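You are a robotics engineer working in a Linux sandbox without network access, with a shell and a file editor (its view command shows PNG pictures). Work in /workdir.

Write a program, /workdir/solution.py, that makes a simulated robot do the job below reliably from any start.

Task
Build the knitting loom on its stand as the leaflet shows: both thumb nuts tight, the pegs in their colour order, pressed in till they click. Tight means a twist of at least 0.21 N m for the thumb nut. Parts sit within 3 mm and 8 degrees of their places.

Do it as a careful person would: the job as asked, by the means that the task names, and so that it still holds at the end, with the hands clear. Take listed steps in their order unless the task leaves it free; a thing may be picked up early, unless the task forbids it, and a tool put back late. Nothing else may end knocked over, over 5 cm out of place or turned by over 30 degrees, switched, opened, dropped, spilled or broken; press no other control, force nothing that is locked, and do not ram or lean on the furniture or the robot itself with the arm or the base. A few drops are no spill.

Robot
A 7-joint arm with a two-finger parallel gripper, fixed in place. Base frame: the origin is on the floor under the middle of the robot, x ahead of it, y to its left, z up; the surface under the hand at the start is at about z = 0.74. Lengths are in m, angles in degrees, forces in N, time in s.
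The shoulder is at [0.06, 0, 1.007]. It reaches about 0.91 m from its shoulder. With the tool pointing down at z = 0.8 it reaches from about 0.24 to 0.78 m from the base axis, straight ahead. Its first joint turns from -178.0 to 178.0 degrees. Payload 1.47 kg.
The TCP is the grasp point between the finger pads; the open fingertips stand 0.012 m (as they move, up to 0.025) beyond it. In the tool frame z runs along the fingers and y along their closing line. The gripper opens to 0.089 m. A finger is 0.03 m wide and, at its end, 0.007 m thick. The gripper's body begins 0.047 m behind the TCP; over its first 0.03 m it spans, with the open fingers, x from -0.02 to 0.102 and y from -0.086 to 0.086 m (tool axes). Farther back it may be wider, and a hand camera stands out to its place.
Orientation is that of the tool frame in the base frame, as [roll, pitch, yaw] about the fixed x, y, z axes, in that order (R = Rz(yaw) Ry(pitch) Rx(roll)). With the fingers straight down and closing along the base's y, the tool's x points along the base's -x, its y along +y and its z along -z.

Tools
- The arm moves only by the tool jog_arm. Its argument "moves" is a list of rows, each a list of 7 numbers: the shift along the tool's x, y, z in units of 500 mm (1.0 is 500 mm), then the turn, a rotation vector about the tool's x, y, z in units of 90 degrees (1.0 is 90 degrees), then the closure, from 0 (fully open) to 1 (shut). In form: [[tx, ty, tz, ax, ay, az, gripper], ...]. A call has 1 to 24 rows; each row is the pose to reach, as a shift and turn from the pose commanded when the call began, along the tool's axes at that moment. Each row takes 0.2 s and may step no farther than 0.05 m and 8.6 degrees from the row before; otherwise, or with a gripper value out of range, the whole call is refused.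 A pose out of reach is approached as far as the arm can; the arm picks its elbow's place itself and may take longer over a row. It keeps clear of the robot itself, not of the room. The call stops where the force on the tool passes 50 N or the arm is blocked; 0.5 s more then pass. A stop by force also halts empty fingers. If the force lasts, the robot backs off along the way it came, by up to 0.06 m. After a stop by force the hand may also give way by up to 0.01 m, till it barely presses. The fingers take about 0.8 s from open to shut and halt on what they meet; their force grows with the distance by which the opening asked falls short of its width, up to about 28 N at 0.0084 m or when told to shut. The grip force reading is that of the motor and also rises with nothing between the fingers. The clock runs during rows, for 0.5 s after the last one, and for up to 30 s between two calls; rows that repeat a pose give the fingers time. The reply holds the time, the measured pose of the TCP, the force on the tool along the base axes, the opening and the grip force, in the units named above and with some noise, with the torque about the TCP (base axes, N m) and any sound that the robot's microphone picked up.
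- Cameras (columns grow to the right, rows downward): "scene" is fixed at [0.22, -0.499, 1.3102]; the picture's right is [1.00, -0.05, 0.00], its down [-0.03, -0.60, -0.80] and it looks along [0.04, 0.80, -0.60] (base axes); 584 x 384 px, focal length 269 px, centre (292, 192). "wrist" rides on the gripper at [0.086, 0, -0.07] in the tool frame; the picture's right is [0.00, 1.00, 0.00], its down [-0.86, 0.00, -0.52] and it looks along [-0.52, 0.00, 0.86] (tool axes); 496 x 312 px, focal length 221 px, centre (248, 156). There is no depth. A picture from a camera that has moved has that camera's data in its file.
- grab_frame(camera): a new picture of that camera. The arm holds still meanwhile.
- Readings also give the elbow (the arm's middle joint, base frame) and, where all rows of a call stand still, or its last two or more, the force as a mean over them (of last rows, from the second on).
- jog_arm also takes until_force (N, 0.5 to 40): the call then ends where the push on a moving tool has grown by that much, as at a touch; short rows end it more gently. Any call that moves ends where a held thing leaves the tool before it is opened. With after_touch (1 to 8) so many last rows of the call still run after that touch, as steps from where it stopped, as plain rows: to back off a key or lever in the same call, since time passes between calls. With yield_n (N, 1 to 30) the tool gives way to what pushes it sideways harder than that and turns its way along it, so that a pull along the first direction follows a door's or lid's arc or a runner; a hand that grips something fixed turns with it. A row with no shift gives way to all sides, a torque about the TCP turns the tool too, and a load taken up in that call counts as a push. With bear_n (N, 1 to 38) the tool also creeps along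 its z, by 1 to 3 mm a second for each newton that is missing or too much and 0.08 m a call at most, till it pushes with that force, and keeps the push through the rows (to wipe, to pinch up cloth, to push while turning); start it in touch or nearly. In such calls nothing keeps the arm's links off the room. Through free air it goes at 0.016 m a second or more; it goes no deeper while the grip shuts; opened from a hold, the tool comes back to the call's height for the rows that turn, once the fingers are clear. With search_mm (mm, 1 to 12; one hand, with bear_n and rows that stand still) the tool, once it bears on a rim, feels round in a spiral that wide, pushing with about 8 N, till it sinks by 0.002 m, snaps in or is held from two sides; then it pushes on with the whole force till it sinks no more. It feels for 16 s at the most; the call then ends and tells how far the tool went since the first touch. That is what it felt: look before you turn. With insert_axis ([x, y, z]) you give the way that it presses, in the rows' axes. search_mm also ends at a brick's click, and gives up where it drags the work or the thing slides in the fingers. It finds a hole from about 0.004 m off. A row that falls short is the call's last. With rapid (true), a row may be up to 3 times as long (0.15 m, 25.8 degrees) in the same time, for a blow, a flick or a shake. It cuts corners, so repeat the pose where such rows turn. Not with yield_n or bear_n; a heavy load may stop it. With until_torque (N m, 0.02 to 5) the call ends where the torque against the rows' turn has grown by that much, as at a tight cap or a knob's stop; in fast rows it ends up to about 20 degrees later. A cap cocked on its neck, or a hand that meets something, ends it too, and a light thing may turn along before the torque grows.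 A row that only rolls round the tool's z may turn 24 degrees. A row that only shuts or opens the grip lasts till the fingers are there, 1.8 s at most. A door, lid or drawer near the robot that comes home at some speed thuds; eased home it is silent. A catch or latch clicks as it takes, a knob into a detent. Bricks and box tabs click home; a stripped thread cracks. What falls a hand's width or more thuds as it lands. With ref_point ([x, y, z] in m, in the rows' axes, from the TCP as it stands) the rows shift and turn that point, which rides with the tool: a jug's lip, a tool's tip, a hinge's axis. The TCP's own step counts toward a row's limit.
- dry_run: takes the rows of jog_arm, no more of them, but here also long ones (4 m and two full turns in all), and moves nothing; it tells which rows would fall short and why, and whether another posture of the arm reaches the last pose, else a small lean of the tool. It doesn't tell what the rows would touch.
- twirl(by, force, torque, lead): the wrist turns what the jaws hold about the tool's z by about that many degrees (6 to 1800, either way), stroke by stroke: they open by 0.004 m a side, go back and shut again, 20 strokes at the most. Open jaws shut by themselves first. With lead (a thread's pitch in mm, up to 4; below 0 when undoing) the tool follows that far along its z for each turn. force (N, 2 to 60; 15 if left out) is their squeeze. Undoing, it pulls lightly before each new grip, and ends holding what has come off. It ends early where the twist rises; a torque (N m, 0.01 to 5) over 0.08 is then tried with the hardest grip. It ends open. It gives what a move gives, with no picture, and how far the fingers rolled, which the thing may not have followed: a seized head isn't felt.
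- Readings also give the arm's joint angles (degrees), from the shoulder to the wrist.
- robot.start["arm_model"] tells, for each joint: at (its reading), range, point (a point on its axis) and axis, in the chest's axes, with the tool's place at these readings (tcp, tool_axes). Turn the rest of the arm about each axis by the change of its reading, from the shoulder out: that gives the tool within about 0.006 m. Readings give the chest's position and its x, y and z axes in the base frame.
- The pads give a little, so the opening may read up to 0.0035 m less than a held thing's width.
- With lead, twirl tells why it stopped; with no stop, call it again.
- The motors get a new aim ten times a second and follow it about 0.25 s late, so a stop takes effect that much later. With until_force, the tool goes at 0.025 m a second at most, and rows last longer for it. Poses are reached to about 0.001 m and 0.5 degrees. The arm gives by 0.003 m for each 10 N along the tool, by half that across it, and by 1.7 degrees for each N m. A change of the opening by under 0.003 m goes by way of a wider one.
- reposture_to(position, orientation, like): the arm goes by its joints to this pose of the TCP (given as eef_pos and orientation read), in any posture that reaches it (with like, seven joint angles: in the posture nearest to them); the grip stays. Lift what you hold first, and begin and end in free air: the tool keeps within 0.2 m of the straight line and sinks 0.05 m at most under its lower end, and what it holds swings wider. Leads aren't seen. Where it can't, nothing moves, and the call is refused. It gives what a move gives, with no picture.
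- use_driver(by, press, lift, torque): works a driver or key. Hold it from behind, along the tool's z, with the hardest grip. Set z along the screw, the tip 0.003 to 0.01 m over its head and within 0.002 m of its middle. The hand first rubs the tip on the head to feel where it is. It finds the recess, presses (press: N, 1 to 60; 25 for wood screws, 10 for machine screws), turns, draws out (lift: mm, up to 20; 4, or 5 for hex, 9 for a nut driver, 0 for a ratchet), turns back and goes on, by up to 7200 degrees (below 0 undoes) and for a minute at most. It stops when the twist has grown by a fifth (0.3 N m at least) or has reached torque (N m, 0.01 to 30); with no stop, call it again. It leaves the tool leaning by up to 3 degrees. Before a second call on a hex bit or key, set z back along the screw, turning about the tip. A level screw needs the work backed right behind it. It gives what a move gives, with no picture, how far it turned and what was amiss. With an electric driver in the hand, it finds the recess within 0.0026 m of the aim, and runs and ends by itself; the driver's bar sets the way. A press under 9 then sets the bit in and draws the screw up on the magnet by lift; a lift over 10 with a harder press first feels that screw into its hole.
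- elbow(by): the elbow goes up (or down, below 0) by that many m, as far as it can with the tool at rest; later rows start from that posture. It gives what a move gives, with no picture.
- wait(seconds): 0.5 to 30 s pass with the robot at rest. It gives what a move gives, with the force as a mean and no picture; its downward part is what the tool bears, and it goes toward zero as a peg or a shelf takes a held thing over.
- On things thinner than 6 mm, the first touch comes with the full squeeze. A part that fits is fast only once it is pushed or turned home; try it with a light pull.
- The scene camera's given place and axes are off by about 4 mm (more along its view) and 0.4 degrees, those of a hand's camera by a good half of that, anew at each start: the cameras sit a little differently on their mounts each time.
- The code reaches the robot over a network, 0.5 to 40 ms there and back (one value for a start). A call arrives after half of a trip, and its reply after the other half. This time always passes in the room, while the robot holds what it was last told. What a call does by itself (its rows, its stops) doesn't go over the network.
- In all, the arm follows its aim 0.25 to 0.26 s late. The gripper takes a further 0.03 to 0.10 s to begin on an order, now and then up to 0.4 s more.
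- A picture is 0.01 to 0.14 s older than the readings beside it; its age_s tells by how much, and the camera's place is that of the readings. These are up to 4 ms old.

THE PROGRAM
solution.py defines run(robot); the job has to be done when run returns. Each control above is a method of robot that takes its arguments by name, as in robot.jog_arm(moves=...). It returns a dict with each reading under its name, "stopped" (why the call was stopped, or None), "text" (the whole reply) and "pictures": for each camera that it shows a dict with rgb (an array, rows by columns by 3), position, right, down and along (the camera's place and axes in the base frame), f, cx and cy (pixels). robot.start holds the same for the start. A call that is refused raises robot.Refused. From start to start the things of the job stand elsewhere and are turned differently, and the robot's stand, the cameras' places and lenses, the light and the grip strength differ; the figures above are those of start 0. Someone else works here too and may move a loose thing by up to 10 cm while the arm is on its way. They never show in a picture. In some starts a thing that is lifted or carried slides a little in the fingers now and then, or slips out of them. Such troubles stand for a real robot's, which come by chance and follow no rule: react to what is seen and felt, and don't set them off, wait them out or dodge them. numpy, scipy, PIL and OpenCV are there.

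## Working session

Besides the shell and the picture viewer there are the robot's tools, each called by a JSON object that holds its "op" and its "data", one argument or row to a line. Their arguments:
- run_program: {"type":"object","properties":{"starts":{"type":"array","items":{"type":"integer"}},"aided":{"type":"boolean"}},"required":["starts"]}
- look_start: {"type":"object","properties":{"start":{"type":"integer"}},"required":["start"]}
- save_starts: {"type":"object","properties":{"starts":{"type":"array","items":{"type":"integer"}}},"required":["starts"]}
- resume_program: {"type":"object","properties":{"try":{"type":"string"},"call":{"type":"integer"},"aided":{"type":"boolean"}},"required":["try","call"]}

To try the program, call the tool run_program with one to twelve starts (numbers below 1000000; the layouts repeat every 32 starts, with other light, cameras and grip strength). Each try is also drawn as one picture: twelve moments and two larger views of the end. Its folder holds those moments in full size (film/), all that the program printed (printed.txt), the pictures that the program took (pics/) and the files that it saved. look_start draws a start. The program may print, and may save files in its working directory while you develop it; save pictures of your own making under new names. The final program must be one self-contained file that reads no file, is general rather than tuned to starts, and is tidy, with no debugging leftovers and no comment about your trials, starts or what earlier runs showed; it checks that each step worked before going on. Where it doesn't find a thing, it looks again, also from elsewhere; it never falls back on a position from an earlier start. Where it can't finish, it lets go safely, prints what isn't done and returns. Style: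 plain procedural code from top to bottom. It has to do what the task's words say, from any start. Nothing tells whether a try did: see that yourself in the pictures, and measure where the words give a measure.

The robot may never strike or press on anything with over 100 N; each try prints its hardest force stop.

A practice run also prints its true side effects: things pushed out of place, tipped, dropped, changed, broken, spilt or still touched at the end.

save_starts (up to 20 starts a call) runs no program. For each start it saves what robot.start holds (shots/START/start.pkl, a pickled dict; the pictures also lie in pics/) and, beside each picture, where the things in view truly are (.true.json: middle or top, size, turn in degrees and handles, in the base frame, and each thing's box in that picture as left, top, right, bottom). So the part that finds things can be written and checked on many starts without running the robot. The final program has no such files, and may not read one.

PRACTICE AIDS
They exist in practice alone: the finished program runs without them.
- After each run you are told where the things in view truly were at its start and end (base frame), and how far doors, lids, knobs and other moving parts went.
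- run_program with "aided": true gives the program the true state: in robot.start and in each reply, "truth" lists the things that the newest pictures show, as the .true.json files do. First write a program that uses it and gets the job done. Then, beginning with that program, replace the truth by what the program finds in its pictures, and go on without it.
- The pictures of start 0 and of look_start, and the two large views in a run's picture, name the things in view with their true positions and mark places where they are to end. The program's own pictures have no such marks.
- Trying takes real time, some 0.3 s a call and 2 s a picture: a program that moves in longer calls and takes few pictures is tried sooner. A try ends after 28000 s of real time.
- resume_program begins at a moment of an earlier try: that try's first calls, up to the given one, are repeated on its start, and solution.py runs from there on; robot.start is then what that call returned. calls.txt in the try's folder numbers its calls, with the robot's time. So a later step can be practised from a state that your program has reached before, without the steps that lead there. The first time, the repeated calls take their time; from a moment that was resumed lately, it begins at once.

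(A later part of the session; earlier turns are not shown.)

```bash
cd /workdir && wc -l src/*.py && cat src/a_head.py src/b_room.py src/c_arm.py
```

```text
   134 src/a_head.py
   134 src/b_room.py
   193 src/c_arm.py
   128 src/d_cam.py
    96 src/e_cal.py
   368 src/f_find.py
   172 src/g_look.py
   322 src/h_plan.py
   314 src/i_do.py
   138 src/j_run.py
    43 src/z_dev.py
  2042 total
"""Builds the knitting loom: sleeves, ring, thumb nuts, then the pegs in the leaflet's colour order.

Lengths are in m and angles in degrees. The board frame lies on the table under the middle of the
mat, with u toward the peg racks and v toward the leaflet. A part has a place "p" (the middle of its
lower end as built in) and axes "R" (the third runs from that end to its top).
"""
import functools
import itertools

import cv2
import numpy as np
from scipy import ndimage
from scipy.optimize import least_squares
from scipy.spatial.transform import Rotation

UP = np.array([0.0, 0.0, 1.0])
FULL_OPENING = 0.0888
PAD_HALF = 0.015
WRIST_REACH = 0.73
CAMERA_AT = np.array([0.086, 0.0, -0.07])
CAMERA_AXES = np.array([[0.0, 1.0, 0.0], [-0.85564, 0.0, -0.51758], [-0.51758, 0.0, 0.85564]])

# The kit. Heights on the board count from the table, those of the loom from the stand's top.
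MAT_TOP = 0.009
RACK_TOP = 0.022
STAND_TOP = 0.0265
RACK_ROWS = -0.075 + 0.056 * np.arange(4)
RACK_HOLES = np.array([[0.182 + 0.048 * i, v, RACK_TOP] for v in RACK_ROWS for i in range(3)])
ROD_OFFSET = 0.105
ROD_LENGTH = 0.0875
RING_HEIGHT = 0.014
PEG_ANGLES = np.radians(15 + 30 * np.arange(12))
PEG_HOLES = np.stack([0.055 * np.cos(PEG_ANGLES), 0.055 * np.sin(PEG_ANGLES), np.full(12, RING_HEIGHT)], 1)
PIN_DEPTH = 0.010
PEG_HEAD = 0.041  # the height of a peg's widest part
THREAD_LENGTH = 0.0073
THREAD_PITCH = 1.25  # mm
NUT_TORQUE = 0.3  # N m
COLOURS = ("pink", "teal", "yellow")
STEPS = [("sleeve", "wood"), ("ring", "wood"), ("nut", "yellow")] + [("peg", colour) for colour in COLOURS]
PANEL_AT = np.array([0.134, 0.049, 0.0])  # the leaflet's view from above, on its page
PANEL_SCALE = 0.462

# Round parts as convex pieces, each a list of (height, radius).
PROFILE = {
    "peg": [[(0.0, 0.0022), (0.002, 0.003), (0.010, 0.003)],
            [(0.010, 0.0055), (0.036, 0.0055)],
            [(0.036, 0.0055), (0.041, 0.007), (0.0445, 0.0055), (0.047, 0.002)]],
    "sleeve": [[(0.0, 0.010), (0.055, 0.010)]],
    "nut": [[(0.0, 0.0075), (0.005, 0.0075)], [(0.005, 0.014), (0.014, 0.014)]],
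    "rod": [[(0.0, 0.004), (ROD_LENGTH, 0.004)]],
}
LENGTH = {kind: pieces[-1][-1][0] for kind, pieces in PROFILE.items()}
SPACE = {"space": 0.035, "ring space": 0.12}

# Holds: how high the fingertips stand on a part gripped from above; heights and leans for other grips.
TIPS_AT = {"peg": (0.016, 0.028), "sleeve": (0.028, 0.040), "nut": (0.004, 0.006)}
GRIP_AT = {"peg": (0.017, 0.025, 0.040), "sleeve": (0.012, 0.028, 0.043), "nut": (0.0095,)}
LEANS = [side * lean for lean in (15, 30, 45, 60, 70, 90, 120, 135, 150) for side in (1, -1)]
LEAN_COST = {"peg": 10, "sleeve": 90, "nut": 70, "ring": 0}
WIDE_GAP, NARROW_GAP, LEAVE_GAP = 0.010, 0.005, 0.008  # how much wider than a part the fingers open
PUSH_OPENING = 0.007
MOVE_COST = 50
GOOD_ENOUGH = 160

# The first pictures: the board's (u, v) that each aims at, the camera's place from there, and the way of its top.
SURVEY = [((-0.29, -0.02), (0, -0.02, 0.25), None), ((-0.10, -0.11), (0, 0, 0.23), None),
          ((0.06, -0.11), (0, 0, 0.23), None), ((0.22, -0.11), (0, 0, 0.23), None),
          ((0.23, 0.0), (0.08, -0.05, 0.16), 20), ((0.34, -0.02), (0.02, 0, 0.24), None),
          ((0.27, 0.14), (0, -0.02, 0.23), 90), ((0.21, 0.01), (-0.08, 0, 0.17), 170),
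          ((0.23, -0.02), (0, -0.15, 0.2), 130), ((0.11, 0.15), (0, -0.03, 0.23), 90),
          ((-0.12, 0.10), (0, -0.02, 0.25), None)]

ARM = {}     # the arm's model
NOW = {}     # the latest readings, the commanded pose and what is held
ROOM = {}    # where the board, the stand and the leaflet are, and the hand camera's mounting error
PARTS = []   # the loose and the built-in parts


class Trouble(Exception):
    """A step did not work out."""


class GiveUp(Exception):
    """The job can't be finished."""


# ---------------------------------------------------------------- geometry

def unit(v):
    v = np.asarray(v, float)
    return v / np.maximum(np.linalg.norm(v, axis=-1, keepdims=True), 1e-12)


def turn(axis, degrees):
    return Rotation.from_rotvec(np.radians(np.asarray(degrees, float))[..., None] * np.asarray(axis, float)).as_matrix()


def angle(a, b):
    return np.degrees(np.arccos(np.clip((unit(a) * unit(b)).sum(-1), -1, 1)))


def bearing(v):
    return np.degrees(np.arctan2(v[..., 1], v[..., 0]))


def axes_along(axis):
    """Axes whose third is the given one and whose second is level."""
    z = unit(axis)
    y = unit(np.cross(UP, z) + [0, 1e-9, 0])
    return np.stack([np.cross(y, z), y, z], -1)


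def grid(*ranges):
    return np.stack(np.meshgrid(*ranges, indexing="ij"), -1).reshape(-1, len(ranges))


def placed(thing, local):
    return thing["p"] + np.asarray(local, float) @ thing["R"].T


def within(thing, points):
    return (np.asarray(points, float) - thing["p"]) @ thing["R"]


def middle(part):
    return placed(part, [0, 0, LENGTH.get(part["kind"], RING_HEIGHT) / 2])


def outward(point):
    """The level direction from the shoulder to a point."""
    return unit((point - ARM["points"][0]) * [1, 1, 0])


# ---------------------------------------------------------------- what the arm may run into

def solid(thing, centre, half, corner=0.0, bore=0.0, floor=False):
    """A box in a thing's axes, with rounded upright edges and maybe a bore. Fingers may all but touch a floor."""
    return {"p": placed(thing, centre), "R": thing["R"], "half": np.array(half, float),
            "corner": corner, "bore": bore, "floor": floor}


def column(thing, x, y, low, high, radius, bore=0.0):
    return solid(thing, [x, y, (low + high) / 2], [radius, radius, (high - low) / 2], radius, bore)


def distance(body, points):
    local = np.abs(within(body, points))
    x, y = (local[..., :2] - body["half"][:2] + body["corner"]).T
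    flat = np.hypot(np.maximum(x, 0), np.maximum(y, 0)) + np.minimum(np.maximum(x, y), 0) - body["corner"]
    if body["bore"]:
        flat = np.maximum(flat, body["bore"] - np.hypot(local[..., 0], local[..., 1]).T)
    tall = local[..., 2].T - body["half"][2]
    return (np.hypot(np.maximum(flat, 0), np.maximum(tall, 0)) + np.minimum(np.maximum(flat, tall), 0)).T


def part_solids(part):
    if part["kind"] == "ring":
        h = RING_HEIGHT / 2
        return [column(part, 0, 0, 0, RING_HEIGHT, 0.069, 0.040)] + [
            solid(part, [side * 0.09, 0, h], [0.030, 0.014, h], 0.013) for side in (-1, 1)]
    return [column(part, 0, 0, piece[0][0], piece[-1][0], max(r for _, r in piece)) for piece in PROFILE[part["kind"]]]


def furniture():
    """Table, mat, racks, pins and stand."""
    board, stand = ROOM["board"], ROOM["stand"]
    h = (STAND_TOP - MAT_TOP) / 2
    return ([solid(board, [0, 0.2, -0.4], [0.8, 0.4, 0.4], floor=True),
             solid(board, [0.002, 0, 0], [0.31, 0.14, MAT_TOP], floor=True),
             solid(board, [0.002, 0, 0], [0.31, 0.14, MAT_TOP - 0.005]),
             solid(stand, [0, 0, -h], [0.13, 0.075, h], 0.035, floor=True),
             solid(stand, [0, 0, -h - 0.005], [0.13, 0.075, h], 0.035)]
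            + [solid(board, [0.23, v, 0], [0.06, 0.012, RACK_TOP]) for v in RACK_ROWS]
            + [column(board, side * 0.105, -0.095, 0, RACK_TOP, 0.003) for side in (-1, 1)]
            + [column(stand, side * ROD_OFFSET, 0, 0, ROD_LENGTH, 0.004) for side in (-1, 1)])


def obstacles(*but):
    board, page = ROOM["board"], ROOM["page"]
    doubt = page["doubt"]
    bodies = furniture() + [
        solid(page, [0, 0.10, -0.1], [0.21 + 5 * doubt, 0.20 + doubt, 0.1 + doubt]),
        solid(board, [0, 0.56, 0], [2, 0.2, 2]),
        solid(board, [-0.78, 0.2, 0], [0.2, 0.5, 2]),
        solid(board, [0.88, 0.2, 0], [0.2, 0.5, 2]),
        column({"p": ROOM["scene camera"], "R": np.eye(3)}, 0, 0, -0.03, 0.03, 0.03)]
    return bodies + [body for part in PARTS if not any(part is other for other in but) for body in part_solids(part)]


def reach_of_tips(opening):
    """How far the fingertips stand beyond the TCP."""
    return np.sqrt(0.055 ** 2 - (0.035465 - (FULL_OPENING - opening) / 2) ** 2) - 0.030039


def balls(points, radius):
    return np.hstack([np.asarray(points, float), np.full((len(points), 1), radius)])


@functools.lru_cache(64)
def hand(opening):
    """Balls (x, y, z, radius) in the tool's axes that cover fingers, gripper, camera and last link."""
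    across = np.linspace(-PAD_HALF, PAD_HALF, 7)
    boss = 0.0095 * turn([0, 1, 0], np.arange(-90, 91, 30))[:, :, 2] + [0, 0.0155, -0.017]
    finger = np.vstack([
        balls(grid(across, [0, 0.0072], [0]), 0),
        balls(grid([-PAD_HALF, PAD_HALF], [0, 0.0072], -0.005 * np.arange(1, 7)), 0),
        balls(grid(np.linspace(-0.0118, 0.0118, 5), [0.0037], -0.004 - 0.006 * np.arange(6)), 0.0037),
        balls(boss, 0),
        balls(grid([-0.005, 0, 0.005], [0.011], [-0.014, -0.021]), 0.0045),
        balls(grid([-0.008, 0, 0.008], [0.009], [-0.047]), 0.009),
        balls(grid([-0.004, 0.004], [0.008, 0.022], [-0.061]), 0.013),
        balls([[0, 0.034, -0.070]], 0.014)])
    finger[:, 1:3] += [opening / 2, reach_of_tips(opening)]
    link = (finger[-1, 1:3] + [0.035, -0.0895]) / 2
    finger = np.vstack([finger, [0, *link, 0.022]])
    return np.vstack([
        finger, finger * [1, -1, 1, 1],
        balls(grid([-0.016, 0.016], [-0.036, -0.012, 0.012, 0.036], [-0.056]), 0.011),
        balls(grid([0], [-0.026, 0, 0.026], [-0.070]), 0.026),
        balls(grid([0], [-0.022, 0.022], [-0.095, -0.125]), 0.043),
        balls(grid([-0.042], [-0.007, 0.007], [-0.098, -0.118]), 0.020),
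        balls([[0.0925, 0, -0.081]], 0.023),
        balls(np.linspace([0.042, 0, -0.120], [0.075, 0, -0.094], 3), 0.012),
        balls(grid([0], [0], [-0.16, -0.195, -0.23, -0.26]), 0.054)])


def part_balls(part):
    """Balls in a part's own axes that cover it."""
    if part["kind"] == "ring":
        arms = grid([-0.105, -0.08, 0.08, 0.105], [-0.007, 0.007], [0])
        return balls(np.vstack([PEG_HOLES * [0.9, 0.9, 0], PEG_HOLES * [1.1, 1.1, 0], arms]) + [0, 0, 0.007], 0.009)
    if part["kind"] == "nut":
        return balls([[0, 0, 0.007]], 0.015)
    radius = max(r for _, r in PROFILE[part["kind"]][-1])
    return balls(grid([0], [0], np.linspace(radius / 2, LENGTH[part["kind"]] - radius / 2, 6)), radius)


def spread(shape, p, R):
    """The balls of a shape at each of several poses."""
    centres = p[:, None] + shape[:, :3] @ R.transpose(0, 2, 1)
    return np.concatenate([centres, np.broadcast_to(shape[:, 3:], (*centres.shape[:2], 1))], 2)


def clearance(shapes, bodies, enough=0.02):
    """For each row of balls, the least gap to any of the bodies."""
    gaps = np.full(len(shapes), enough)
    small = shapes[0, :, 3] < 0.005
    for group in (shapes[:, small], shapes[:, ~small]):
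        if group.size == 0:
            continue
        low, high = ((group[..., :3] + side * (group[..., 3:] + enough)).T.astype(np.float32, order="C") for side in (-1, 1))
        lowest, highest = low.min((1, 2)), high.max((1, 2))
        for body in bodies:
            extent = np.abs(body["R"]) @ body["half"]
            least, most = (body["p"] - extent).tolist(), (body["p"] + extent).tolist()
            if (lowest > most).any() or (highest < least).any():
                continue
            ball, row = np.nonzero((low[0] < most[0]) & (high[0] > least[0]) & (low[1] < most[1])
                                   & (high[1] > least[1]) & (low[2] < most[2]) & (high[2] > least[2]))
            near = group[row, ball]
            gap = distance(body, near[:, :3]) - near[:, 3]
            if body["floor"]:
                gap[(gap > 0.0005) & (near[:, 3] < 0.005)] = enough
            np.minimum.at(gaps, row, gap)
    return gaps


# ---------------------------------------------------------------- the arm

def learn_arm(start):
    model, chest = start["arm_model"], np.array(start["chest position"])
    limits = np.array(model["range"]) + [6, -6]
    limits[3, 0], limits[5] = 22, [-70, 145]
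    ARM.update(at=np.array(model["at"]), limits=limits, points=model["point"] + chest, axes=unit(model["axis"]),
               tcp=model["tcp"] + chest, frame=np.array(model["tool_axes"]).T)


def forward(q):
    """The tool's places and axes, and the joints' points and axes, for rows of joint angles."""
    R, shift = np.tile(np.eye(3), (len(q), 1, 1)), np.zeros((len(q), 3))
    points, axes = [], []
    for j, (axis, point) in enumerate(zip(ARM["axes"], ARM["points"])):
        points.append(R @ point + shift)
        axes.append(R @ axis)
        R = R @ turn(axis, q[:, j] - ARM["at"][j])
        shift = points[-1] - R @ point
    return R @ ARM["tcp"] + shift, R @ ARM["frame"], np.stack(points, 1), np.stack(axes, 1)


def solve(p, R, q, steps=20):
    """Joint angles near q for rows of tool poses, the upper arm little twisted, and whether they get there."""
    low, high = ARM["limits"].T
    for step in range(steps + 1):
        at, axes_at, points, axes = forward(q)
        left = R @ axes_at.transpose(0, 2, 1)
        spin = (left - left.transpose(0, 2, 1))[:, [2, 0, 1], [1, 2, 0]]
        spin = unit(spin) * np.arctan2(np.linalg.norm(spin, axis=1), np.trace(left, 0, 1, 2) - 1)[:, None]
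        error = np.hstack([p - at, 0.3 * spin])
        if step == steps:
            return q, (np.linalg.norm(error, axis=1) < 0.001) & (np.abs(q[:, 6]) < high[6])
        jacobian = np.concatenate([np.cross(axes, at[:, None] - points), 0.3 * axes], 2)
        pull = np.radians(q) * [0, 0, -0.12, 0, 0, 0, 0] * (step < steps - 6)
        rest = error - np.einsum("nji,nj->ni", jacobian, pull)
        damped = jacobian.transpose(0, 2, 1) @ jacobian + 4e-4 * np.eye(6)
        change = pull + (jacobian @ np.linalg.solve(damped, rest[..., None]))[..., 0]
        q = q + np.degrees(change * np.minimum(1, 0.4 / (np.abs(change).max(1, keepdims=True) + 1e-9)))
        q = np.hstack([np.clip(q[:, :6], low[:6], high[:6]), (q[:, 6:] + 180) % 360 - 180])


def posture(p, R):
    q = np.tile([0.0, 20, 0, 90, 0, 70, 0], (len(p), 1))
    q[:, 0] = bearing(p - 0.25 * R[:, :, 2] - ARM["points"][0])
    between = forward(q)[1].transpose(0, 2, 1) @ R
    q[:, 6] = np.degrees(np.arctan2(between[:, 1, 0] - between[:, 0, 1], between[:, 0, 0] + between[:, 1, 1]))
    return solve(p, R, q)


def awkwardness(q):
    """Grows for a twisted wrist and for a folded or stretched elbow."""
    return (0.5 * np.abs(q[:, 4]) + 0.3 * np.abs(q[:, 6])
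            + 3 * np.maximum(q[:, 3] - 145, 0) + 3 * np.maximum(45 - q[:, 3], 0))


def arm_clearance(q, shape, bodies):
    """The least gap of the hand's shape and of the forearm, to the bodies and to the robot's own trunk."""
    p, R, points, _ = forward(q)
    share = np.linspace(0, 1, 5)[:, None]
    links = np.concatenate([points[:, 3, None] * share + points[:, 4, None] * (1 - share),
                            (points[:, 4] + p - 0.247 * R[:, :, 2])[:, None] / 2], 1)
    links = np.concatenate([links, np.full((*links.shape[:2], 1), 0.07)], 2)
    shapes = np.concatenate([spread(shape, p, R), links], 1)
    shoulder = {"p": ARM["points"][0], "R": np.eye(3)}
    trunk = [column(shoulder, 0, 0, -1.0, -0.25, 0.22), column(shoulder, 0, 0, -0.3, 0.06, 0.12)]
    return np.minimum(clearance(shapes, bodies), clearance(shapes[:, :-5], trunk))


def carried():
    """The hand as it is now, with what it holds."""
    shape, held = hand(round(NOW["opening"], 3)), NOW["held"]
    if held is None:
        return shape
    return np.vstack([shape, spread(part_balls(held["part"]), held["p"][None], held["R"][None])[0]])


def effort(stops):
    """How far the joints turn along a row of postures, and more for each stop, most of all for a folded elbow."""
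    return np.linalg.norm(np.diff(stops, axis=0), axis=1).sum() + np.sum(20 + 8 * np.maximum(stops[:, 3] - 145, 0))


def route(goal):
    """Postures between here and the goal such that straight joint moves through them touch nothing."""
    shape, bodies = carried(), obstacles(NOW["held"] and NOW["held"]["part"])
    ends = np.array([NOW["q"], goal])
    needed = min(0.016, arm_clearance(ends, shape, bodies).min() - 0.002)
    anchors = np.vstack([ends, ends.mean(0)])
    p, R = forward(anchors)[:2]
    ways = [[]]
    for rise, back in ((0.04, 0), (0.08, 0.02), (0.13, 0.06), (0.05, 0.12), (0.2, 0.15), (0.1, 0.2), (0.28, 0.25)):
        aims = p + rise * UP - back * outward(p)
        aims[2, 2] = max(aims[2, 2], aims[:2, 2].max())
        lifted = solve(aims, R, anchors, 12)[0]
        lifted[:, 3], lifted[:, 6] = np.minimum(lifted[:, 3], 155), anchors[:, 6]
        first, last, between = lifted
        ways += [[between], [first], [last], [first, last], [first, between, last]]
    first, last = (np.array([q[0] + q[2], -5, 0, 105, 0, 65, q[6]]) for q in ends)
    ways += [[(first + last) / 2], [first, last], [lifted[0], first, last, lifted[1]]]
    for stops in sorted((np.array([ends[0], *way, goal]) for way in ways), key=effort):
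        path = np.vstack([np.linspace(a, b, 3 + int(np.abs((b - a) * [2, 2, 2, 2, 1, 1, 0.5]).max() / 3))
                          for a, b in zip(stops, stops[1:])])
        if arm_clearance(path, shape, bodies).min() >= needed:
            return [stop for a, b in zip(stops, stops[1:]) for stop in legs(a, b)]
    raise Trouble("there is no free way for the arm")


def legs(a, b):
    """Halves a joint move until the tool keeps near a straight line."""
    path = forward(np.linspace(a, b, 9))[0]
    astray = np.linalg.norm(path - np.linspace(path[0], path[-1], 9), axis=1).max()
    if astray < 0.13 and path[:, 2].min() > path[[0, -1], 2].min() - 0.03:
        return [b]
    return legs(a, (a + b) / 2) + legs((a + b) / 2, b)


def note(reply, aim=None):
    """Keeps a reply's readings. Without an aim, the arm is commanded to where it is."""
    NOW.update(reply=reply, p=np.array(reply["eef_pos"]), q=np.array(reply["joint angles"]),
               R=Rotation.from_euler("xyz", reply["orientation"], degrees=True).as_matrix(),
               opening=reply["gripper_width"])
    NOW["aim"], NOW["aim axes"] = aim or (NOW["p"], NOW["R"])
    NOW["clicked"] = NOW.get("clicked") or "snap" in reply["text"] or "click" in reply["text"]
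    return reply


def travel(robot, q, p, R):
    """Goes by the joints to a posture with that tool pose. A leg that the arm refuses is jogged slowly."""
    stops = route(q)
    poses = list(zip(*forward(np.array(stops))[:2]))[:-1] + [(p, R)]
    for stop, (place, axes) in zip(stops, poses):
        angles = Rotation.from_matrix(axes).as_euler("xyz", degrees=True)
        try:
            reply = robot.reposture_to(position=place.tolist(), orientation=angles.tolist(), like=stop.tolist())
            note(reply, None if reply["stopped"] else (place, axes))
        except robot.Refused:
            log("refused", NOW["q"].round(), stop.round()) #dev
            for pose in [*zip(*forward(np.linspace(NOW["q"], stop, 5)[1:-1])[:2]), (place, axes)]:
                if not move(robot, *pose, until_force=10):
                    break
            st("jogged", place); log(NOW["q"].round()) #dev
        if np.linalg.norm(NOW["p"] - place) > (0.01 if place is p else 0.04):
            raise Trouble("the arm was stopped on its way")


def approach(robot, stance):
    """Travels to the start of a stance's way in. A stance that can't be got to is noted as failed."""
    try:
        travel(robot, stance["q"], stance["p"] + stance["way"], stance["R"])
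    except Trouble:
        ROOM["failed"].append((stance["p"], stance["R"]))
        raise


def move(robot, p, R=None, opening=None, step=0.04, rest=0, **options):
    """Moves the tool on a straight line, and tells whether it got there unhindered."""
    if opening is not None:
        NOW["grip"] = float(np.clip(1 - opening / FULL_OPENING, 0, 1))
    start, axes = NOW["aim"], NOW["aim axes"]
    R = axes if R is None else R
    shift, spin = (p - start) @ axes, Rotation.from_matrix(axes.T @ R).as_rotvec(degrees=True)
    count = int(max(1, np.ceil(np.linalg.norm(shift) / step), np.ceil(np.linalg.norm(spin) / 8)))
    if count + rest > 24:
        halfway = axes @ Rotation.from_rotvec(spin / 2, degrees=True).as_matrix()
        return (move(robot, (start + p) / 2, halfway, None, step, 0, **options)
                and move(robot, p, R, None, step, rest, **options))
    shares = np.minimum(np.arange(1, count + rest + 1) / count, 1)
    rows = [[*(share * shift / 0.5).tolist(), *(share * spin / 90).tolist(), NOW["grip"]] for share in shares]
    reply = robot.jog_arm(moves=rows, **options)
    free = not reply["stopped"] and "out of reach" not in reply["text"]
    note(reply, (np.array(p, float), R) if free else None)
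    return free


def feel_down(robot):
    """Presses lightly straight down, feeling round in a spiral while the held part stands on an edge."""
    note(robot.jog_arm(moves=[[0] * 6 + [NOW["grip"]]] * 3, bear_n=6, search_mm=3,
                       insert_axis=(-UP @ NOW["aim axes"]).tolist()))


def set_opening(robot, opening):
    move(robot, NOW["aim"], opening=opening, rest=1)


def servo(robot, p):
    """Makes up for what the arm falls short of a near point by."""
    for _ in range(4):
        error = p - NOW["p"]
        if np.linalg.norm(error * [1, 1, 0.7]) < 0.0006 or np.linalg.norm(NOW["reply"]["ft_force"]) > 4:
            return
        move(robot, NOW["aim"] + 0.7 * error)
```

```bash
cd /workdir && cat src/i_do.py
```

```text
# ---------------------------------------------------------------- handling

def swing(a, b):
    """The least turn that takes direction a to b."""
    return turn(unit(np.cross(a, b)), angle(a, b))


def confirm(robot, part):
    """Checks in a new picture that a part is still in its place, and refines that place."""
    view = take_picture(robot)
    review([view])
    if part["kind"] == "ring":
        fitted, count = fit_holes(part, [view], np.array([0.003, 0.003, 0.0003, 0.003, 0.003, 0.03]))
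        there = count >= 3 and agreement(fitted, windows(fitted, [view], others_than(part)))[0] > 0.7
    else:
        seen = windows(part, [view], others_than(part))
        fitted = fit_outline(part, seen, [0.001, 0.001, 1e-5, 1e-4, 1e-4, 0.03], (2.5, 1.2, 0.7, 0.7))
        match, shown = agreement(fitted, seen)
        log("confirm", desc(part), (middle(fitted) - middle(part)) * 1000, angle(fitted["R"][:, 2], part["R"][:, 2]), match, shown) #dev
        there, fitted = (match > 0.5, fitted) if shown > 0.3 else (True, part)
    shift = middle(fitted) - middle(part)
    if not there or np.linalg.norm(shift) > 0.003 or angle(fitted["R"][:, 2], part["R"][:, 2]) > 8:
        forget(part)
    if not all_known() and len(PARTS) < NOW["known"]:
        raise Trouble("a part is no longer where it was")
    if not part.get("entry"):
        part["p"] = part["p"] + shift / 2


def in_hand():
    """The held part's pose in the base frame."""
    held = NOW["held"]
    return dict(held["part"], p=NOW["p"] + NOW["R"] @ held["p"], R=NOW["R"] @ held["R"])


def check_grip():
    held = NOW["held"]
    if not held["width"] - 0.0045 < NOW["opening"] < held["span"] + 0.002:
        raise Trouble(f"the {held['part']['kind']} isn't in the grip")


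def take(robot, part, stance):
    """Grips a part and lifts it."""
    hold, way = stance["hold"], stance["way"]
    set_opening(robot, stance["opening"])
    approach(robot, stance)
    planned = middle(part)
    confirm(robot, part)
    p = stance["p"] + middle(part) - planned
    if stance["opening"] - hold["span"] < WIDE_GAP - 0.001:
        servo(robot, p + way)
    if not move(robot, NOW["aim"] + p + 0.003 * unit(way) - stance["p"] - way, until_force=6):
        st("blocked") #dev
        move(robot, p + way, stance["R"])
        ROOM["failed"].append((stance["p"], stance["R"]))
        forget(part)
        raise Trouble(f"the fingers were stopped on the way to a {part['kind']}")
    move(robot, NOW["aim"] - 0.003 * unit(way), step=0.001, until_force=6)
    servo(robot, p)
    st("at", p) #dev
    set_opening(robot, 0.0)
    st("shut", p) #dev
    tool = {"p": NOW["p"], "R": NOW["R"]}
    centre, R = within(tool, middle(part)), hold["R"]
    if part["kind"] != "ring":
        axis = part["R"][:, 2] @ tool["R"]
        axis = axis * np.sign(axis @ R[:, 2])
        R = R if hold["span"] == LENGTH[part["kind"]] else swing(R[:, 2], axis * [1, 0, 1]) @ R
    centre[1] = middle(dict(hold, kind=part["kind"]))[1]
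    NOW["held"] = dict(hold, part=part, R=R, p=centre - middle({"kind": part["kind"], "p": 0, "R": R}))
    check_grip()
    move(robot, NOW["aim"] + way, step=0.02)
    check_grip()


def see_held(view, floor=None):
    """Corrects the held part's pose from a picture; floor is the height of what it stands on, if it does."""
    held, tool = NOW["held"], {"p": NOW["p"], "R": NOW["R"]}
    part = dict(held["part"], p=held["p"], R=held["R"])
    view = dict(view, position=within(tool, view["position"]), axes=view["axes"] @ tool["R"], open=np.ones_like(view["open"]))
    if part["kind"] == "ring":
        fitted, count = fit_holes(part, [view], np.array([0.003, 0.001, 0.003, 0.02, 0.05, 0.03]))
        good = count >= 4
    else:
        behind = [dict(other, p=within(tool, other["p"]), R=tool["R"].T @ other["R"]) for other in others_than(held["part"])]
        level = {"p": within(tool, np.r_[NOW["p"][:2], floor or 0]), "R": tool["R"].T}
        floors = [solid(level, [0, 0, -0.1], [0.3, 0.3, 0.1])] if floor else []
        seen = windows(part, [view], behind)
        fitted = fit_outline(part, seen, [0.0005, 0.0003, 0.0005, 0.01, 0.01, 0.01], (2.5, 2.5, 1.2, 0.7, 0.7), floors)
        count = agreement(part, seen)[0], *agreement(fitted, seen)
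        good = count[1] > 0.6 and count[2] > 0.4
    log("held", count, (fitted["p"] - part["p"]) * 1000, angle(fitted["R"][:, 2], part["R"][:, 2])) #dev
    if good and (part["kind"] == "ring" or floor):
        held.update(p=fitted["p"], R=fitted["R"])


def pose_for(goal, R):
    """The tool's pose, with axes near R, that puts the held part at a goal."""
    held = NOW["held"]
    if goal["kind"] == "ring":
        R = max(symmetries(goal) @ held["R"].T, key=lambda axes: np.trace(axes.T @ R))
    else:
        R = swing(R @ held["R"][:, 2], goal["R"][:, 2] * np.sign(goal["R"][:, 2] @ R @ held["R"][:, 2])) @ R
    return middle(goal) - R @ middle(dict(held, kind=goal["kind"])), R


def hover_over(robot, goal):
    """Carries the held part over a goal and looks at both. Gives the stance and the goal as it is now."""
    for attempt in range(3):
        stance = leaving(goal, [NOW["held"]], obstacles(NOW["held"]["part"]))[0]
        if "hold" not in stance:
            raise Trouble(f"the {goal['kind']} can't be put there in this grip")
        approach(robot, stance)
        view = take_picture(robot)
        check_grip()
        see_held(view)
        if not goal["built"]:
            return stance, goal
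        stand, match, shown = fit_stand([view], 0.001)
        off = np.linalg.norm(placed(stand, within(ROOM["stand"], goal["p"])) - goal["p"])
        log("hover stand", off * 1000, match, shown) #dev
        if attempt > 0 or shown < 0.1 or (match > 0.8 and off < 0.003):
            if goal["kind"] == "peg":
                track_ring([view], 0.001)
            return stance, loom_places(goal["kind"], goal["colour"])[goal["number"]]
        locate_loom(robot)
        goal = loom_places(goal["kind"], goal["colour"])[goal["number"]]


def above(goal):
    """How far the held part is over its seat."""
    return middle(in_hand())[2] - middle(goal)[2]


def enter(robot, goal, axes):
    """Lowers the held part onto its rod or into its hole, feeling and looking for the way if it stands on the rim."""
    entry, pressed = goal["entry"], goal["built"] and goal["kind"] == "peg"
    enough = entry - (0.003 if pressed else 0.0045)
    for attempt in range(5):
        p, R = pose_for(goal, axes)
        p = p + (entry + 0.003) * UP
        if move(robot, p, R, until_force=5):
            servo(robot, p)
            st("over", p) #dev
            move(robot, NOW["aim"] - 0.011 * UP, step=0.001, until_force=6 if pressed else 4)
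            st("down", p, entry - above(goal)) #dev
            if above(goal) > enough:
                feel_down(robot)
                st("feel", p, entry - above(goal)) #dev
        check_grip()
        if above(goal) < enough:
            return
        see_held(take_picture(robot), goal["p"][2] + entry)
        move(robot, NOW["aim"] + 0.007 * UP)
    raise Trouble(f"the {goal['kind']} doesn't go in")


def lower(robot, goal, rest):
    """Lets the held part down till it bears, which it should do that far over its seat."""
    for _ in range(6):
        if above(goal) - rest > 0.006:
            move(robot, NOW["aim"] - (above(goal) - rest - 0.004) * UP, until_force=6)
        free = move(robot, NOW["aim"] - np.clip(above(goal) - rest + 0.003, 0.002, 0.01) * UP, step=0.001, until_force=4)
        st("lower", pose_for(goal, NOW["R"])[0], above(goal) - rest) #dev
        check_grip()
        if above(goal) - rest < (0.001 if free else 0.007):
            return
        if not free and not goal["entry"]:
            break
        if not free:
            feel_down(robot)
            st("feel", pose_for(goal, NOW["R"])[0], above(goal) - rest) #dev
    raise Trouble(f"the {goal['kind']} sticks on its way down")


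def put(robot, goal):
    """Brings the held part to a goal, lets go of it there and lifts the hand."""
    part = NOW["held"]["part"]
    stance, goal = hover_over(robot, goal)
    top, NOW["clicked"] = NOW["aim"][2], False
    try:
        if goal["entry"]:
            enter(robot, goal, stance["R"])
        else:
            p, R = pose_for(goal, stance["R"])
            move(robot, p + 0.005 * UP, R, until_force=5)
        if not goal["built"] or goal["kind"] != "peg":
            lower(robot, goal, THREAD_LENGTH if goal["built"] and goal["kind"] == "nut" else 0)
        elif not stance.get("cramped"):
            move(robot, NOW["aim"] - (above(goal) + 0.007) * UP, step=0.001, until_force=15)
            st("press", None, above(goal)) #dev
        if NOW["reply"]["ft_force"][2] > 5:
            move(robot, NOW["aim"] + 0.0002 * NOW["reply"]["ft_force"][2] * UP)
        part.update(p=goal["p"], R=goal["R"], built=goal["built"], entry=goal["entry"], fast=NOW["clicked"], turned=0)
        set_opening(robot, stance["opening"])
        st("open") #dev
        NOW["held"] = None
        if goal["built"]:
            ROOM["failed"] = []
    finally:
        move(robot, np.r_[NOW["aim"][:2], top], step=0.03)
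    if not goal["entry"]:
        forget(part)
        search(robot, middle(goal))


def push(robot, shove):
    """Shoves a part along, and finds it again."""
    part = shove["part"]
    set_opening(robot, PUSH_OPENING)
    approach(robot, shove)
    confirm(robot, part)
    move(robot, shove["p"] + 0.018 * UP, until_force=5)
    servo(robot, shove["p"] + 0.018 * UP)
    if move(robot, NOW["aim"] - 0.018 * UP, step=0.003, until_force=5):
        servo(robot, shove["p"])
        st("plough", shove["p"]) #dev
        move(robot, NOW["aim"] + shove["shift"], step=0.004, until_force=7)
        st("pushed", shove["p"] + shove["shift"]) #dev
        move(robot, NOW["aim"] - 0.003 * unit(shove["shift"]))
    gone = np.linalg.norm((NOW["p"] - shove["p"])[:2])
    move(robot, NOW["aim"] + shove["way"])
    ROOM["failed"].append((shove["p"], shove["R"]))
    forget(part)
    search(robot, middle(part) + gone * unit(shove["shift"]))
    if gone < 0.005:
        raise Trouble(f"a {part['kind']} can't be pushed")


def come_over(robot, part, options, opening):
    """Brings the fingers over a built-in part and checks that it is there. Gives the tool's place for a hold."""
    for attempt in range(2):
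        stance = min(stances(dict(part, rise=0.02), options, obstacles(part), NARROW_GAP),
                     key=lambda stance: stance["cost"] + abs(stance.get("hold", {}).get("lean", 0)))
        if "hold" not in stance:
            raise Trouble(f"the {part['kind']} on the loom is out of reach")
        set_opening(robot, opening)
        approach(robot, stance)
        match, shown = agreement(part, windows(part, [take_picture(robot)], others_than(part)))
        log("come over", stance["hold"]["lean"], match, shown) #dev
        if match > 0.4 or shown < 0.3:
            return stance["p"]
        if attempt == 0:
            locate_loom(robot)
    forget(part)
    raise Trouble(f"a {part['kind']} isn't where it was put")


def press_home(robot, peg):
    """Presses on the head of a peg that stands in its hole, with a fingertip, till it clicks."""
    tip, lift = np.array([0, 0.0035, reach_of_tips(0)]), 0.009
    leaned = [(lean, turn([0, 1, 0], 180 + lean)) for lean in (0, 12, -12, 22, -22)]
    options = [{"p": tip - (LENGTH["peg"] + lift) * R[:, 2], "R": R, "width": 0, "span": 0, "lean": lean} for lean, R in leaned]
    p, NOW["clicked"] = come_over(robot, peg, options, 0.0), False
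    if move(robot, p, until_force=6):
        servo(robot, p)
    for _ in range(4):
        force, left = NOW["reply"]["ft_force"][2], NOW["p"][2] - p[2] + lift
        if not NOW["clicked"] and force < 28:
            move(robot, NOW["aim"] - (max(left, 0) + 0.005) * UP, step=0.001, until_force=32 - force)
            st("thumb", p - lift * UP) #dev
    move(robot, NOW["aim"] + 0.04 * UP)
    peg.update(fast=NOW["clicked"], built=NOW["clicked"])
    if not peg["fast"]:
        raise Trouble("the peg doesn't click in")


def tighten(robot, nut):
    """Runs a nut down its thread until the twist is there."""
    seat, hold = loom_places("nut", "yellow")[0]["p"][2], holds("nut")[0]
    nut["p"] = np.r_[nut["p"][:2], seat + max(THREAD_LENGTH - nut["turned"] / 360000 * THREAD_PITCH, 0)]
    p = come_over(robot, nut, [hold], hold["span"] + LEAVE_GAP)
    if move(robot, p, until_force=6):
        servo(robot, p)
        for _ in range(4):
            reply = note(robot.twirl(by=900, lead=THREAD_PITCH, torque=NUT_TORQUE, force=30))
            st("twirl", p) #dev
            NOW["grip"] = 1 - NOW["opening"] / FULL_OPENING
            nut["turned"] += abs(float(reply["fingers rolled"]))
            if "rose to the torque" in reply["text"] and nut["turned"] > 1400:
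                nut.update(fast=True, p=np.r_[nut["p"][:2], seat])
                break
    move(robot, NOW["aim"] + 0.025 * UP - 0.001 * outward(nut["p"]))
    if not nut["fast"]:
        raise Trouble("the nut doesn't come tight")


def set_down(robot):
    """Lowers what the hand holds straight down till it bears, lets go and lifts the hand. Gives the place."""
    where, top = middle(in_hand()), max(NOW["aim"][2], ROOM["board"]["p"][2] + 0.1)
    if NOW["opening"] > 0.004:
        move(robot, NOW["aim"] - (where[2] - ROOM["board"]["p"][2]) * UP, until_force=4)
    set_opening(robot, NOW["held"]["span"] + LEAVE_GAP)
    forget(NOW["held"]["part"])
    NOW["held"] = None
    move(robot, np.r_[NOW["aim"][:2], top])
    return np.r_[where[:2], floor_under(where[None])[0] + 0.01]


def empty_hand(robot):
    """Puts down whatever the hand still holds, and looks for it if it is lost."""
    if NOW["held"] and NOW["opening"] > 0.004:
        move(robot, NOW["aim"] + 0.03 * UP)
        for goal in rack_places(NOW["held"]["part"]) + rest_places(NOW["held"]["part"]):
            try:
                check_grip()
                return put(robot, goal)
            except Trouble:
                if NOW["held"] is None:
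                    return
    if NOW["held"]:
        search(robot, set_down(robot))
```

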